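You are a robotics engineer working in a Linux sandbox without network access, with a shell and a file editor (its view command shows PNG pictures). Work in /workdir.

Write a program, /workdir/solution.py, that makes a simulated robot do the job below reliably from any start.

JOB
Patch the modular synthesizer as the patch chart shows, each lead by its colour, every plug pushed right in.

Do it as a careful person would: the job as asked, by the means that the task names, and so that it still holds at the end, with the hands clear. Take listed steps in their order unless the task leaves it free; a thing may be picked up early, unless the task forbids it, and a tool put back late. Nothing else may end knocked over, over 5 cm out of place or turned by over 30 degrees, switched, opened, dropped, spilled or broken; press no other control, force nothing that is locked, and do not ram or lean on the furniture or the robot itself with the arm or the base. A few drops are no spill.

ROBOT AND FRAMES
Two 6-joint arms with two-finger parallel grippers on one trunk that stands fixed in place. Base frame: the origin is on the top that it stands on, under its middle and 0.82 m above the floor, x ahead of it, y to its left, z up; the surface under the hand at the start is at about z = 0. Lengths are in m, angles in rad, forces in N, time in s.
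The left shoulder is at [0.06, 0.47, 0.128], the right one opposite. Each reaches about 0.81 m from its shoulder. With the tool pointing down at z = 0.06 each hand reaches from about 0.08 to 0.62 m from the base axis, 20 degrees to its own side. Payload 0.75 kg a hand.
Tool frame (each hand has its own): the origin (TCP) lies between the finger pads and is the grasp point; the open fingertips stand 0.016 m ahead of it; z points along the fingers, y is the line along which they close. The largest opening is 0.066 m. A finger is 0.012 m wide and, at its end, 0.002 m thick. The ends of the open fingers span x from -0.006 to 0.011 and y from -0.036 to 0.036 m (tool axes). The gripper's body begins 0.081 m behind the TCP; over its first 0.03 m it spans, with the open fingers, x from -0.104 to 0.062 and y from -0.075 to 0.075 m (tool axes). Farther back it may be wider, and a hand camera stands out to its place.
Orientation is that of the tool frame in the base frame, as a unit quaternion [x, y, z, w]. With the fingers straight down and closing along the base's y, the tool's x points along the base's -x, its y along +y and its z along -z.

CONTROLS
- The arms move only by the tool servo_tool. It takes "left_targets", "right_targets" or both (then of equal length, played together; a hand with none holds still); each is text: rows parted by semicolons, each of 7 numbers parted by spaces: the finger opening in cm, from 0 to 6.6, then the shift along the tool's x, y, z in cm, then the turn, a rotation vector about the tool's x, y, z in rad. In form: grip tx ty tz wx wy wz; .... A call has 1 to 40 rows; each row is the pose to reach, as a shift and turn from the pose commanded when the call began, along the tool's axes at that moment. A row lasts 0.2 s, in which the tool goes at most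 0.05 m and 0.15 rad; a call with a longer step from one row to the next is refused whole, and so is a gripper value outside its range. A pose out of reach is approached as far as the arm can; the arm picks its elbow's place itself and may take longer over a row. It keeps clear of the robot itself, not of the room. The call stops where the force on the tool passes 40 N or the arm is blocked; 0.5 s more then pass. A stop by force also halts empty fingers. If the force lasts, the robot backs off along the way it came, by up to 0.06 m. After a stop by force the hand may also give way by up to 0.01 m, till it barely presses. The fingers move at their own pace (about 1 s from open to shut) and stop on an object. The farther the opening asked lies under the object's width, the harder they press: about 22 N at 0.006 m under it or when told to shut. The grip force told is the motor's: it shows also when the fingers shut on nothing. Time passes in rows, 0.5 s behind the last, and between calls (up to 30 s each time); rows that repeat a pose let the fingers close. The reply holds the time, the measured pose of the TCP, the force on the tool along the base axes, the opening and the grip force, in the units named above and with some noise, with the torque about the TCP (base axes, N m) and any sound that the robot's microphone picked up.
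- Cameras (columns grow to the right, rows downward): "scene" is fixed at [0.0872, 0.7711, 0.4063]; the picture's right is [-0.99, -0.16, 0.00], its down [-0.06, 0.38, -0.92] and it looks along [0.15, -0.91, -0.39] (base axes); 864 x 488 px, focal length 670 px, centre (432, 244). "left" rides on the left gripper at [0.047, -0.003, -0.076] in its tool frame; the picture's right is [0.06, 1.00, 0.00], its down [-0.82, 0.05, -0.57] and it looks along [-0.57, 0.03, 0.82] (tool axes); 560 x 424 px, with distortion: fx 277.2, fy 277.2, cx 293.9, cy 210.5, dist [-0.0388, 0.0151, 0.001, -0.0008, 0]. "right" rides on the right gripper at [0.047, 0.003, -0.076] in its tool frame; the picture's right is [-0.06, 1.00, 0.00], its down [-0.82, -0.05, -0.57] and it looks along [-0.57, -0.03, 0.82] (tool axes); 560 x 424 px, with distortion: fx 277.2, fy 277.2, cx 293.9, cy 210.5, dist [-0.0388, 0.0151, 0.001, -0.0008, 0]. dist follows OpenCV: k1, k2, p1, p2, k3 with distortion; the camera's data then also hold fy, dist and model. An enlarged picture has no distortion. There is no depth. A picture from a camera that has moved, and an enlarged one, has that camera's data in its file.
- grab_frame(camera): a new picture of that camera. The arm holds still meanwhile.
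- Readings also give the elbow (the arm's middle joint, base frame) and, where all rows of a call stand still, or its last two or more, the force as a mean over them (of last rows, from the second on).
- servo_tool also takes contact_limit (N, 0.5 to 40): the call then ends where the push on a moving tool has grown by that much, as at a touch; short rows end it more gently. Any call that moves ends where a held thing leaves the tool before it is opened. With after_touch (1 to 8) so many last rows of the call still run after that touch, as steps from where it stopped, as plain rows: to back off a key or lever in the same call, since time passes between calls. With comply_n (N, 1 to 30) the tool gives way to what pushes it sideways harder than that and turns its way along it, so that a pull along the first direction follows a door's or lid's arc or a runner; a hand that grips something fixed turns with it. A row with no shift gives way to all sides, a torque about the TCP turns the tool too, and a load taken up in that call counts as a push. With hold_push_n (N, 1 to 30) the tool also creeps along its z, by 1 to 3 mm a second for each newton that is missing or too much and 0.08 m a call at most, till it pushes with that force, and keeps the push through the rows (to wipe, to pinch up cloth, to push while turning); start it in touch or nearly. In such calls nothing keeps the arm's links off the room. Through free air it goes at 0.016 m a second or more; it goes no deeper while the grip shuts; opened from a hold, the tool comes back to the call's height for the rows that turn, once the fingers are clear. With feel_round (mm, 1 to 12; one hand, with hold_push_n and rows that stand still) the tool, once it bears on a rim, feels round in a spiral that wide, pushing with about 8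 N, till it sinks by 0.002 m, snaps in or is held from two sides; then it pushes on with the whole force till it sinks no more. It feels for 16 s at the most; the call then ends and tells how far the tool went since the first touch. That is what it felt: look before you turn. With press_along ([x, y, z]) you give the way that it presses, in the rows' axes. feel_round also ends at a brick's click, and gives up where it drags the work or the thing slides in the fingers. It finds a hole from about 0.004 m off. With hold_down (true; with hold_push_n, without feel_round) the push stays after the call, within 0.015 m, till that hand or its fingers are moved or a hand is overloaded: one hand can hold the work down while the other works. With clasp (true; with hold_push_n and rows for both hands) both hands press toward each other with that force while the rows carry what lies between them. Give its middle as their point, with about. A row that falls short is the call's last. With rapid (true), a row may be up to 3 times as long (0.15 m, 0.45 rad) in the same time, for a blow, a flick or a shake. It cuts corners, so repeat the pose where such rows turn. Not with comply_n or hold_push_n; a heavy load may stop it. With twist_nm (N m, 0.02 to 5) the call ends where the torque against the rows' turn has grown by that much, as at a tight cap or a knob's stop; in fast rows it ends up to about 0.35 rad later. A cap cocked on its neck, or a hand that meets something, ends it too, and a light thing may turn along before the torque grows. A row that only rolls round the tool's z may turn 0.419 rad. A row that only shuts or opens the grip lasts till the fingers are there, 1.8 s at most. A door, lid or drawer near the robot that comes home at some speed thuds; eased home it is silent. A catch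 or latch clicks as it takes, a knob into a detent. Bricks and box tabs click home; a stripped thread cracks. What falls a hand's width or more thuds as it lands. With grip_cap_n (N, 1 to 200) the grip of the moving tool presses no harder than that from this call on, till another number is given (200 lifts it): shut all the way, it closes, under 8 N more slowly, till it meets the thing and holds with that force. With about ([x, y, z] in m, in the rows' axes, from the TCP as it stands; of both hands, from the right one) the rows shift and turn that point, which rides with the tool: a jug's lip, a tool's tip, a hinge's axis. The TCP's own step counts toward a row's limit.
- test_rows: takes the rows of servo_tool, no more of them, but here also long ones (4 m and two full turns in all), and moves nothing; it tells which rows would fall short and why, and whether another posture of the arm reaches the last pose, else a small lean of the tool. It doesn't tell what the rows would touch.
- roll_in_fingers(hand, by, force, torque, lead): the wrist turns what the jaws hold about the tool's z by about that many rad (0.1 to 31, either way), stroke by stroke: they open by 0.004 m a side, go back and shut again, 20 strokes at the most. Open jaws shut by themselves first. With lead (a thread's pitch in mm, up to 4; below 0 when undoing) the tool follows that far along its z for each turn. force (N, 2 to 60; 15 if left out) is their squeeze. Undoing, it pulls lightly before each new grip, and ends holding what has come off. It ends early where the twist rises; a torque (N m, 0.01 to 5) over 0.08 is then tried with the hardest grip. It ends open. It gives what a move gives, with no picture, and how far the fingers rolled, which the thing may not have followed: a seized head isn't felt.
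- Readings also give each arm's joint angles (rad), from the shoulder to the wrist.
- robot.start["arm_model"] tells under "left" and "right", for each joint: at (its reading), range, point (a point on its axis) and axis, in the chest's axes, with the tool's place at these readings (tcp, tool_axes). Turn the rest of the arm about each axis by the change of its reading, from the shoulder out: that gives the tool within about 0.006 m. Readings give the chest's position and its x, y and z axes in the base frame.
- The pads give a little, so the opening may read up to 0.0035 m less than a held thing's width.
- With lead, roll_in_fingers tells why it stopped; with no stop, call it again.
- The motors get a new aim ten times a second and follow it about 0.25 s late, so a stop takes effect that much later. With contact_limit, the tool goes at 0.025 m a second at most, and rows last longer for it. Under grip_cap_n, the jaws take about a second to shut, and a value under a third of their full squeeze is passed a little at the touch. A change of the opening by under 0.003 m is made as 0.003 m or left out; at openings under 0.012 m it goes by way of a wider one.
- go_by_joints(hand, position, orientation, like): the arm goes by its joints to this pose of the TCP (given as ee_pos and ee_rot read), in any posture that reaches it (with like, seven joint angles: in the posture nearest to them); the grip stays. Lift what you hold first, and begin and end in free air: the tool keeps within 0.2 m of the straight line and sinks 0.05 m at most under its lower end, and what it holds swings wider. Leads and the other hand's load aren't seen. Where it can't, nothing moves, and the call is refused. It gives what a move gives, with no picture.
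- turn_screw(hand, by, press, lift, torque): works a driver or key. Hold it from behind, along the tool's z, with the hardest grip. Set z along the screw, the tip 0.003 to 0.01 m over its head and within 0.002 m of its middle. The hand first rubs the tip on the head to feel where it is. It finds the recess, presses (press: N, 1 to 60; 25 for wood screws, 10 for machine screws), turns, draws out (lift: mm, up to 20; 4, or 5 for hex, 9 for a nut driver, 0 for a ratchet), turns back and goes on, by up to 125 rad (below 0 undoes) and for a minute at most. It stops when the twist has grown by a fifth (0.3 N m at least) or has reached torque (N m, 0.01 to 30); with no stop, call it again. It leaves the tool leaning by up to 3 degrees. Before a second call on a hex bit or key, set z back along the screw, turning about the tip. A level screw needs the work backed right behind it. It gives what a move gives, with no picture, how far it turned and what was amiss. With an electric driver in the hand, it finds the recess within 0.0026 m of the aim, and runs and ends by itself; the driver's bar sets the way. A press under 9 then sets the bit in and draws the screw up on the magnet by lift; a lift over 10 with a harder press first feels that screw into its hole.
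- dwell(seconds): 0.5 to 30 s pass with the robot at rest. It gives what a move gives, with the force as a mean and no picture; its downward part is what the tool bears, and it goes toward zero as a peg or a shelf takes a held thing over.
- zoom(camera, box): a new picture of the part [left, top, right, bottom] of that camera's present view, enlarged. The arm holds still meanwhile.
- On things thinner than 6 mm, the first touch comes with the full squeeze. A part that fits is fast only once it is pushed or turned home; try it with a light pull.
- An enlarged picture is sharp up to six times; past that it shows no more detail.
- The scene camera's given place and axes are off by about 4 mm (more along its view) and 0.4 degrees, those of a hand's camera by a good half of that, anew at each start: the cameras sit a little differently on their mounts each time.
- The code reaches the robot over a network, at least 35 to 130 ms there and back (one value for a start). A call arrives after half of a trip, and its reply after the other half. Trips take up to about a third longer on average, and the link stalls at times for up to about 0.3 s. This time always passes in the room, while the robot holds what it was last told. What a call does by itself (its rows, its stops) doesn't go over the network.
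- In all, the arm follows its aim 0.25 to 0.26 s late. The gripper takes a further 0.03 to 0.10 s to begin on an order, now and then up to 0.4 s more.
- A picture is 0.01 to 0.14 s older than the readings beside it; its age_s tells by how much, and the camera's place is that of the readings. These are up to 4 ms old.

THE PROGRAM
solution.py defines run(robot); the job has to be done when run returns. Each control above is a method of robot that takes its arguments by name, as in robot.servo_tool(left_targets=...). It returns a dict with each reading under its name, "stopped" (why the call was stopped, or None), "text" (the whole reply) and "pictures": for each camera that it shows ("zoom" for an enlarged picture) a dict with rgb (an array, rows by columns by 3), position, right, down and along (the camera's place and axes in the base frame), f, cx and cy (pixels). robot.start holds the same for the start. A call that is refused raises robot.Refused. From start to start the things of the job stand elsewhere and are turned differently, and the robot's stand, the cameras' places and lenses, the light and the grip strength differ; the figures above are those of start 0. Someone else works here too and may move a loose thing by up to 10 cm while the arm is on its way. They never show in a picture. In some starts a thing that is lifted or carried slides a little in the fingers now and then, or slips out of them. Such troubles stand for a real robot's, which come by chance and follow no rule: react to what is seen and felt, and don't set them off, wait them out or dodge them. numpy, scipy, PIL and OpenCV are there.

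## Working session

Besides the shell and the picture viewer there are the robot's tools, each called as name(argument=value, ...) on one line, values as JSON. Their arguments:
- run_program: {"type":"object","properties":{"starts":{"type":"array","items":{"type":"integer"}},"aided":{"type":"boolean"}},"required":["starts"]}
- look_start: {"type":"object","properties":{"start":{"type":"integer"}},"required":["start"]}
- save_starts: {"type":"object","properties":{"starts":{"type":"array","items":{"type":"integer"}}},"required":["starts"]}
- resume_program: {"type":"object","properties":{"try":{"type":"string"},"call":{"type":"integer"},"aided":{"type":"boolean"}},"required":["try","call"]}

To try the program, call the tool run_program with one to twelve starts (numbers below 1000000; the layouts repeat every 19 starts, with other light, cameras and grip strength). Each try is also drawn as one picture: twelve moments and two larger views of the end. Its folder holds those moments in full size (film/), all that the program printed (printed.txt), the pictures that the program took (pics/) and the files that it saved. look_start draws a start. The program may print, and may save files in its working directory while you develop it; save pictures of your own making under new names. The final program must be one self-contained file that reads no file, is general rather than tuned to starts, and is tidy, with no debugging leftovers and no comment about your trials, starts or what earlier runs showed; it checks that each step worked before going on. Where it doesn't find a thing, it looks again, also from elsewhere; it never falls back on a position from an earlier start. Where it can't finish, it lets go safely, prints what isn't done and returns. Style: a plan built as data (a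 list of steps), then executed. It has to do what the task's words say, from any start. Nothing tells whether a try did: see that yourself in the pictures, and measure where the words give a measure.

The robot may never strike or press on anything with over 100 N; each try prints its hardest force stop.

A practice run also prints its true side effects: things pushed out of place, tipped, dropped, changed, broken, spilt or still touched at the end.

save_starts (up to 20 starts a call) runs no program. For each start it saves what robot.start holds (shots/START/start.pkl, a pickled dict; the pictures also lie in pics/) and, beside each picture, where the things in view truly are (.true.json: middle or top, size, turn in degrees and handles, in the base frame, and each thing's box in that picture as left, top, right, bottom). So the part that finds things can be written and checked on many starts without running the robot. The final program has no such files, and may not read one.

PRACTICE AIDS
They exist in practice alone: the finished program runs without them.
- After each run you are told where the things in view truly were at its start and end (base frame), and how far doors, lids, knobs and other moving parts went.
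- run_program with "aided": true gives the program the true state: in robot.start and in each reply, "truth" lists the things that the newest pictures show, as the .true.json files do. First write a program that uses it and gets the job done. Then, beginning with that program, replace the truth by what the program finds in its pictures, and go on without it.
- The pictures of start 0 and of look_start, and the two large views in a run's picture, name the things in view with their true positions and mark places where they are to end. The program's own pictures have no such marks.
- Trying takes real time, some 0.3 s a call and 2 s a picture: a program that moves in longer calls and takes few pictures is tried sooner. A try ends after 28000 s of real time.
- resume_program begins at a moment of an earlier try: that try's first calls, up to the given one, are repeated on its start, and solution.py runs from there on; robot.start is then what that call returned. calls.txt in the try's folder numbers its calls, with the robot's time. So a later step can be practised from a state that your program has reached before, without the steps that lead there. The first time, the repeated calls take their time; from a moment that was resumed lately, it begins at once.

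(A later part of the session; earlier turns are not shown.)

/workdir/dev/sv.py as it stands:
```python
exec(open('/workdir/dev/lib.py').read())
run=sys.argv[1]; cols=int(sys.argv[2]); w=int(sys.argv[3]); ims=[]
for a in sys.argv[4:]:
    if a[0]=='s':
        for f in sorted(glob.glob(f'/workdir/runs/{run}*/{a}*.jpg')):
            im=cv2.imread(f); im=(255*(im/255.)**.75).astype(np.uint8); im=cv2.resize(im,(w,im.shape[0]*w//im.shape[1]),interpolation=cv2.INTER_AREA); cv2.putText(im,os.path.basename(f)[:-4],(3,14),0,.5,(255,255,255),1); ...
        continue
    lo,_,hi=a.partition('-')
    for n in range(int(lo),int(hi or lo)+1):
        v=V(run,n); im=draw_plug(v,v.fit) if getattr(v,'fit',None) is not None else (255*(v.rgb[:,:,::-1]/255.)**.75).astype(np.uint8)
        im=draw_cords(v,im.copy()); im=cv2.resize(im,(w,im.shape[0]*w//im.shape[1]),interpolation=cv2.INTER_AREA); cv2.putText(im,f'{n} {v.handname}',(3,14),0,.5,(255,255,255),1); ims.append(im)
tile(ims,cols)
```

View /workdir/tmp/m.png

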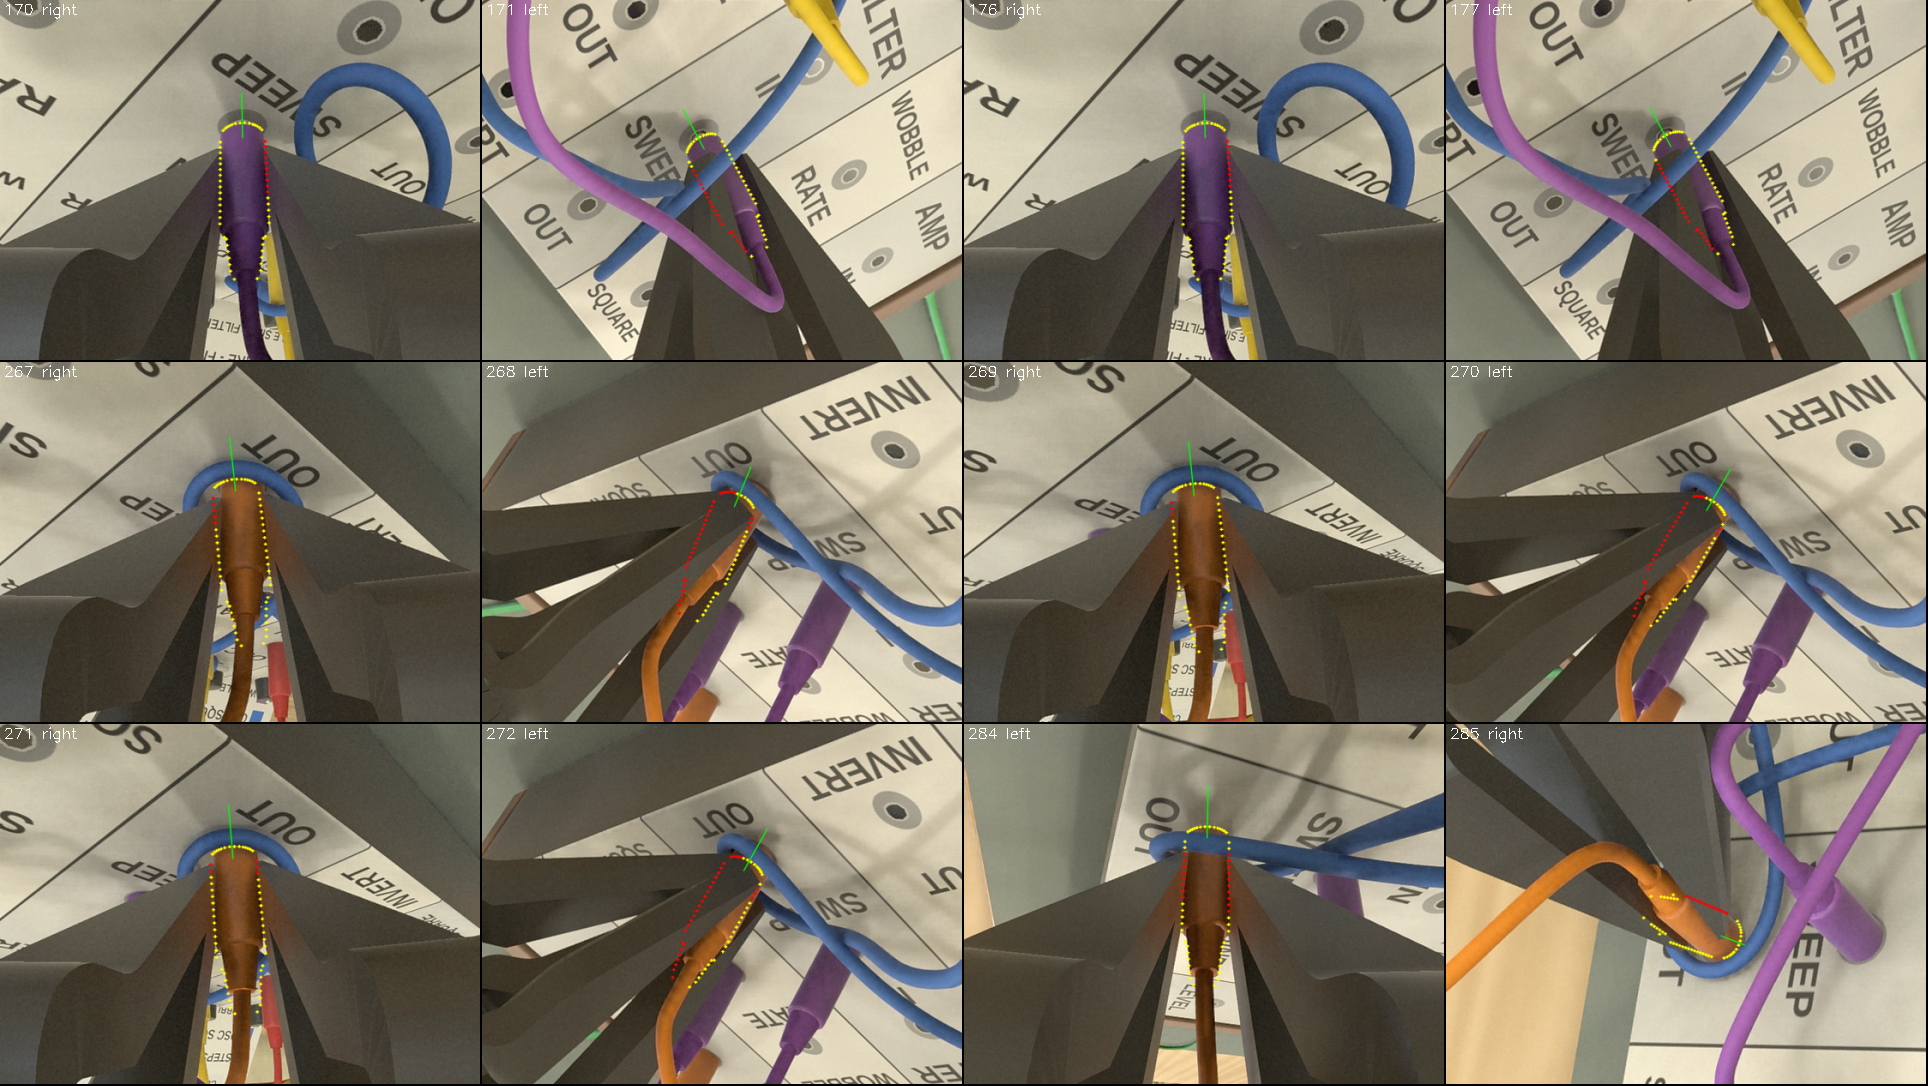

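```bash
cd /workdir && grep -v "  grasp\|  search\|  miss\|  pin \|  measure\|trace red\|trace yellow" runs/034_start16/log.txt | sed -n '95,215p' | cut -c1-150
```

```text
[616 1000s]  place_panel (True,[284.2,-63.8,-5.3])
[622 1010s]  sight_pin ('right','[ 8.9 0.3 21.4][27. -0.]')
[624 1014s]  sink [265.5 57.4 57.7] [264.5 57.1 51.9]
[626 1017s]  push ((5.5),[-1.3,-0.9,10.7]
[626 1017s]  enter (True,(5.5),[-1.3,-0.9,10.7],'x',[-0.45,-0.77,-0.46])
[632 1024s]  push ((-0.0),[-0.9,11.3,23.8]
[635 1025s]  seat yellow [120,121] -0.3
[640 1029s]  seat yellow [122,123] 0.0
[641 1029s] survey
[641 1029s]  route right survey 30 brush [(0,(5.6)),(1,(4.5)),(2,(1.9)),(3,(1.6)),(4,(1.2))] stretch 0
[653 1059s]  place_panel (True,[284.2,-63.8,-5.3])
[653 1059s] tidy
[653 1059s] STATE 4 call 653
[653 1059s] plug_in blue (1,2)
[653 1059s] pick_up blue (1,2)
[669 1090s]  close_on ('left','[11.7 0. 10. ][-75.  0.]','w',0.0019,'at',[322.1,122.1,24.8],'z',[-0.,-0.25,-0.97],'err',[-0.5,0.3,-0.4])
[671 1092s] hand_over left blue (1,2)
[696 1135s]  close_on ('right','[11.  0. 27.8][25. 0.]','w',0.0086,'at',[334.3,134.,148.7],'z',[ 0.31,0.4,-0.86],'err',[-0.3,-0.6,3.4])
[700 1139s] set_plug right blue (1,2)
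[710 1156s]  sight_pin ('right','[10.1 0.3 29.7][27. -0.]')
[721 1173s]  sink [231.2  8.9 57.7] [229.8  8.9 51.9]
[723 1175s]  push ((7.1),[0.6,2.1,7.3]
[723 1175s]  enter (True,(7.1),[0.6,2.1,7.3],'x',[-0.08,-0.89,-0.45])
[730 1184s]  push ((0.7),[-0.5,5.4,25.3]
[733 1185s]  seat blue [134,135] -0.5
[738 1189s]  seat blue [136,137] -0.3
[739 1189s] survey
[752 1222s]  place_panel (True,[284.2,-63.8,-5.3])
[752 1222s]  trace blue [138,139,140] 1 0.4 zmax 138.9 mid [132. 57. 121.]
[755 1229s]  trace blue [138,139,140,141] 2 0.39 zmax 136.3 mid [131. 57. 120.]
[755 1229s] STATE 5 call 755
[755 1229s] plug_in blue (3,0)
[755 1229s] pick_up blue (3,0)
[775 1269s]  close_on ('left','[10.6 0. 12.4][-75.  0.]','w',0.0019,'at',[262.6,117.6,22.8],'z',[-0.35,-0.54,-0.76],'err',[ 0.,-0.3,0.4])
[777 1270s] hand_over left blue (3,0)
[794 1296s]  close_on ('right','[ 8.8 0. 23.3][25. 0.]','w',0.0086,'at',[356.4,14.2,207.9],'z',[ 0.25,0.53,-0.81],'err',[-0.7,0.3,1. ])
[798 1300s] set_plug right blue (3,0)
[807 1311s]  sight_pin ('right','[ 8.6 0.3 23.3][27. -0.]')
[821 1332s]  sink [299.1 -86.3 60.3] [297.3 -87.5 51.4]
[823 1334s]  push ((6.4),[-1.2,0.3,5.1]
[823 1334s]  enter (True,(6.4),[-1.2,0.3,5.1],'x',[ 0.63,-0.63,-0.45])
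[827 1339s]  push ((-0.1),[-1.1,-1.3,20.4]
[830 1340s]  seat blue [149,150] -0.5
[835 1344s]  seat blue [151,152] -0.2
[836 1344s] survey
[849 1376s]  place_panel (True,[284.2,-63.8,-5.3])
[849 1376s]  trace blue [153,154,155] 2 0.31 zmax 150.8 mid [275. -77. 125.]
[849 1376s] tidy
[849 1376s] dress blue
[854 1391s]  cord width right 0.0029 4.7 [289.8 -86.8 121.2] [ 0.04 0.21 -0.98]
[856 1397s]  cord end (0.0029,5.3)
[857 1400s]  pull_cord [363.8 -7.3 93.3]
[858 1400s] survey
[867 1413s]  place_panel (True,[284.2,-63.8,-5.3])
[867 1413s]  trace blue [156,157,158] 2 0.07 zmax 126.1 mid [306. -45. 87.]
[871 1422s]  trace blue [156,157,158,159] 2 -0.01 zmax 123.0 mid [304. -45. 84.]
[874 1427s]  trace blue [156,157,158,159,160] 2 -0.1 zmax 125.9 mid [301. -45. 85.]
[874 1427s] STATE 6 call 874
[874 1427s] plug_in purple (3,1)
[874 1427s] pick_up purple (3,1)
[889 1453s]  close_on ('left','[-5.2 0. 11.5][90. 0.]','w',0.0019,'at',[369.4,125.3,22.9],'z',[ 0.,-0.,-1.],'err',[-1.3,-0.3,-0.1])
[891 1455s] hand_over left purple (3,1)
[928 1503s] SAY purple lead,jack (3,1): the right hand doesn't get to the plug; trying again
[928 1503s] recover purple (3,1)
[931 1506s] hand_over left purple (3,1)
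[968 1562s]  close_on ('right','[ 8.8 0. 23.3][25. 0.]','w',0.009,'at',[351.,152.4,178.8],'z',[ 0.5,0.56,-0.66],'err',[-0.6,-0.4,-1. ])
[972 1566s] set_plug right purple (3,1)
[981 1579s]  sight_pin ('right','[ 7.4 0.3 21.2][29. -1.]')
[988 1590s]  sink [265.7 -85.7 57.1] [265. -86.4 52.1]
[990 1593s]  push ((7.8),[0.0,2.9,4.6]
[990 1593s]  enter (True,(7.8),[0.0,2.9,4.6],'x',[-0.62,-0.61,-0.49])
[997 1601s]  push ((4.2),[1.3,8.7,20.5]
[1000 1602s]  seat purple [170,171] 3.8
[1005 1609s]  push ((3.5),[0.2,1.7,15.4]
[1008 1610s]  seat purple [172,173] 4.1
[1013 1617s]  push ((3.5),[2.7,4.5,18.4]
[1016 1618s]  seat purple [174,175] 3.9
[1021 1625s]  push ((3.3),[1.6,7.7,19.8]
[1024 1625s]  seat purple [176,177] 3.8
[1024 1625s] draw_out right purple (3,1)
[1026 1630s] lay_down right purple
[1031 1638s] SAY purple lead,jack (3,1): the purple plug jams in jack (3,1); trying again
[1031 1638s] recover purple (3,1)
[1034 1641s] survey
[1045 1663s]  place_panel (True,[284.2,-63.8,-5.3])
[1045 1663s]  trace blue [178,179,180] 2 0.15 zmax 110.3 mid [307. -44. 73.]
[1050 1677s]  trace blue [178,179,180,181] 2 0.1 zmax 111.1 mid [304. -45. 76.]
[1053 1684s]  trace blue [178,179,180,181,182] 2 0.09 zmax 115.7 mid [ 231. -102. 112.]
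[1053 1684s] pick_up purple (3,1)
[1053 1684s] locate purple
[1072 1721s]  close_on ('right','[16.3 0. 11.6][90. 0.]','w',0.0086,'at',[430.1,-84.8,24.4],'z',[-0.01,-0.02,-1. ],'err',[-0.2,0.6,1. ])
[1074 1723s] hand_over right purple (3,1)
[1096 1757s]  close_on ('left','[10.6 0. 15.8][-120.  0.]','w',0.0022,'at',[333.8,-85.6,193.4],'z',[ 0.35,-0.65,-0.67],'err',[ 0.2,0.2,-0.5])
[1100 1761s] hand_over left purple (3,1)
[1115 1782s]  close_on ('right','[ 8.8 0. 23.3][25. 0.]','w',0.0086,'at',[348.4,-11.5,173.6],'z',[-0.51,0.68,-0.53],'err',[ 0.4,0.5,-0.2])
[1119 1786s] set_plug right purple (3,1)
[1131 1811s]  sight_pin ('right','[ 8.5 0.5 24.8][25. 0.]')
[1144 1833s]  sink [265. -87.  56.1] [264.3 -88.  53.9]
[1146 1835s]  push ((8.3),[-2.6,0.8,4.3]
[1146 1835s]  enter (True,(8.3),[-2.6,0.8,4.3],'x',[ 0.89,-0.16,-0.43])
[1153 1844s]  push ((0.2),[-6.7,-6.6,26.1]
[1156 1845s]  seat purple [194,195] -0.4
[1161 1849s]  seat purple [196,197] -0.2
[1162 1849s] survey
[1162 1849s]  route right survey 26 brush [(0,(1.2))] stretch 0
[1175 1880s]  place_panel (True,[284.2,-63.8,-5.3])
[1175 1880s]  trace blue [198,199,200] 2 -0.0 zmax 115.0 mid [230. -94. 114.]
[1175 1880s]  trace purple [198,199,200] 2 0.36 zmax 116.9 mid [ 339. -116.  71.]
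[1179 1894s]  trace blue [198,199,200,201] 2 -0.05 zmax 117.0 mid [233. -98. 116.]
[1182 1901s]  trace blue [198,199,200,201,202] 2 -0.02 zmax 109.3 mid [305. -46. 77.]
[1182 1901s] STATE 7 call 1182
[1182 1901s] plug_in purple (4,1)
[1182 1901s] pick_up purple (4,1)
[1208 1943s]  close_on ('right','[-7.4 0. 21.2][-60.  0.]','w',0.0086,'at',[384.4,19.3,29. ],'z',[-0.4,0.48,-0.78],'err',[0.4,0.1,1.5])
[1210 1945s] hand_over right purple (4,1)
[1213 1956s]  route right hand_over 11 brush [(0,(1.3)),(1,(1.3)),(2,(1.1))] stretch 0.148
[1237 1985s]  close_on ('left','[10.6 0. 15.8][-120.  0.]','w',0.0019,'at',[374.8,20.,205.5],'z',[ 0.41,-0.57,-0.72],'err',[ 0.7,-0.1,0.1])
[1241 1989s] hand_over left purple (4,1)
[1256 2009s]  close_on ('right','[ 8.8 0. 23.3][25. 0.]','w',0.0086,'at',[330.,-25.1,268.4],'z',[ 0.03,0.85,-0.52],'err',[-0.5,0.2,0.6])
[1260 2013s] set_plug right purple (4,1)
[1271 2034s]  sight_pin ('right','[ 7.  0.5 23.6][24. 0.]')
```

```bash
cd /workdir && python3 dev/sv.py 034_start16 4 490 s0836 s0857 153-160 s11 s2
```

```text
(no output)
```

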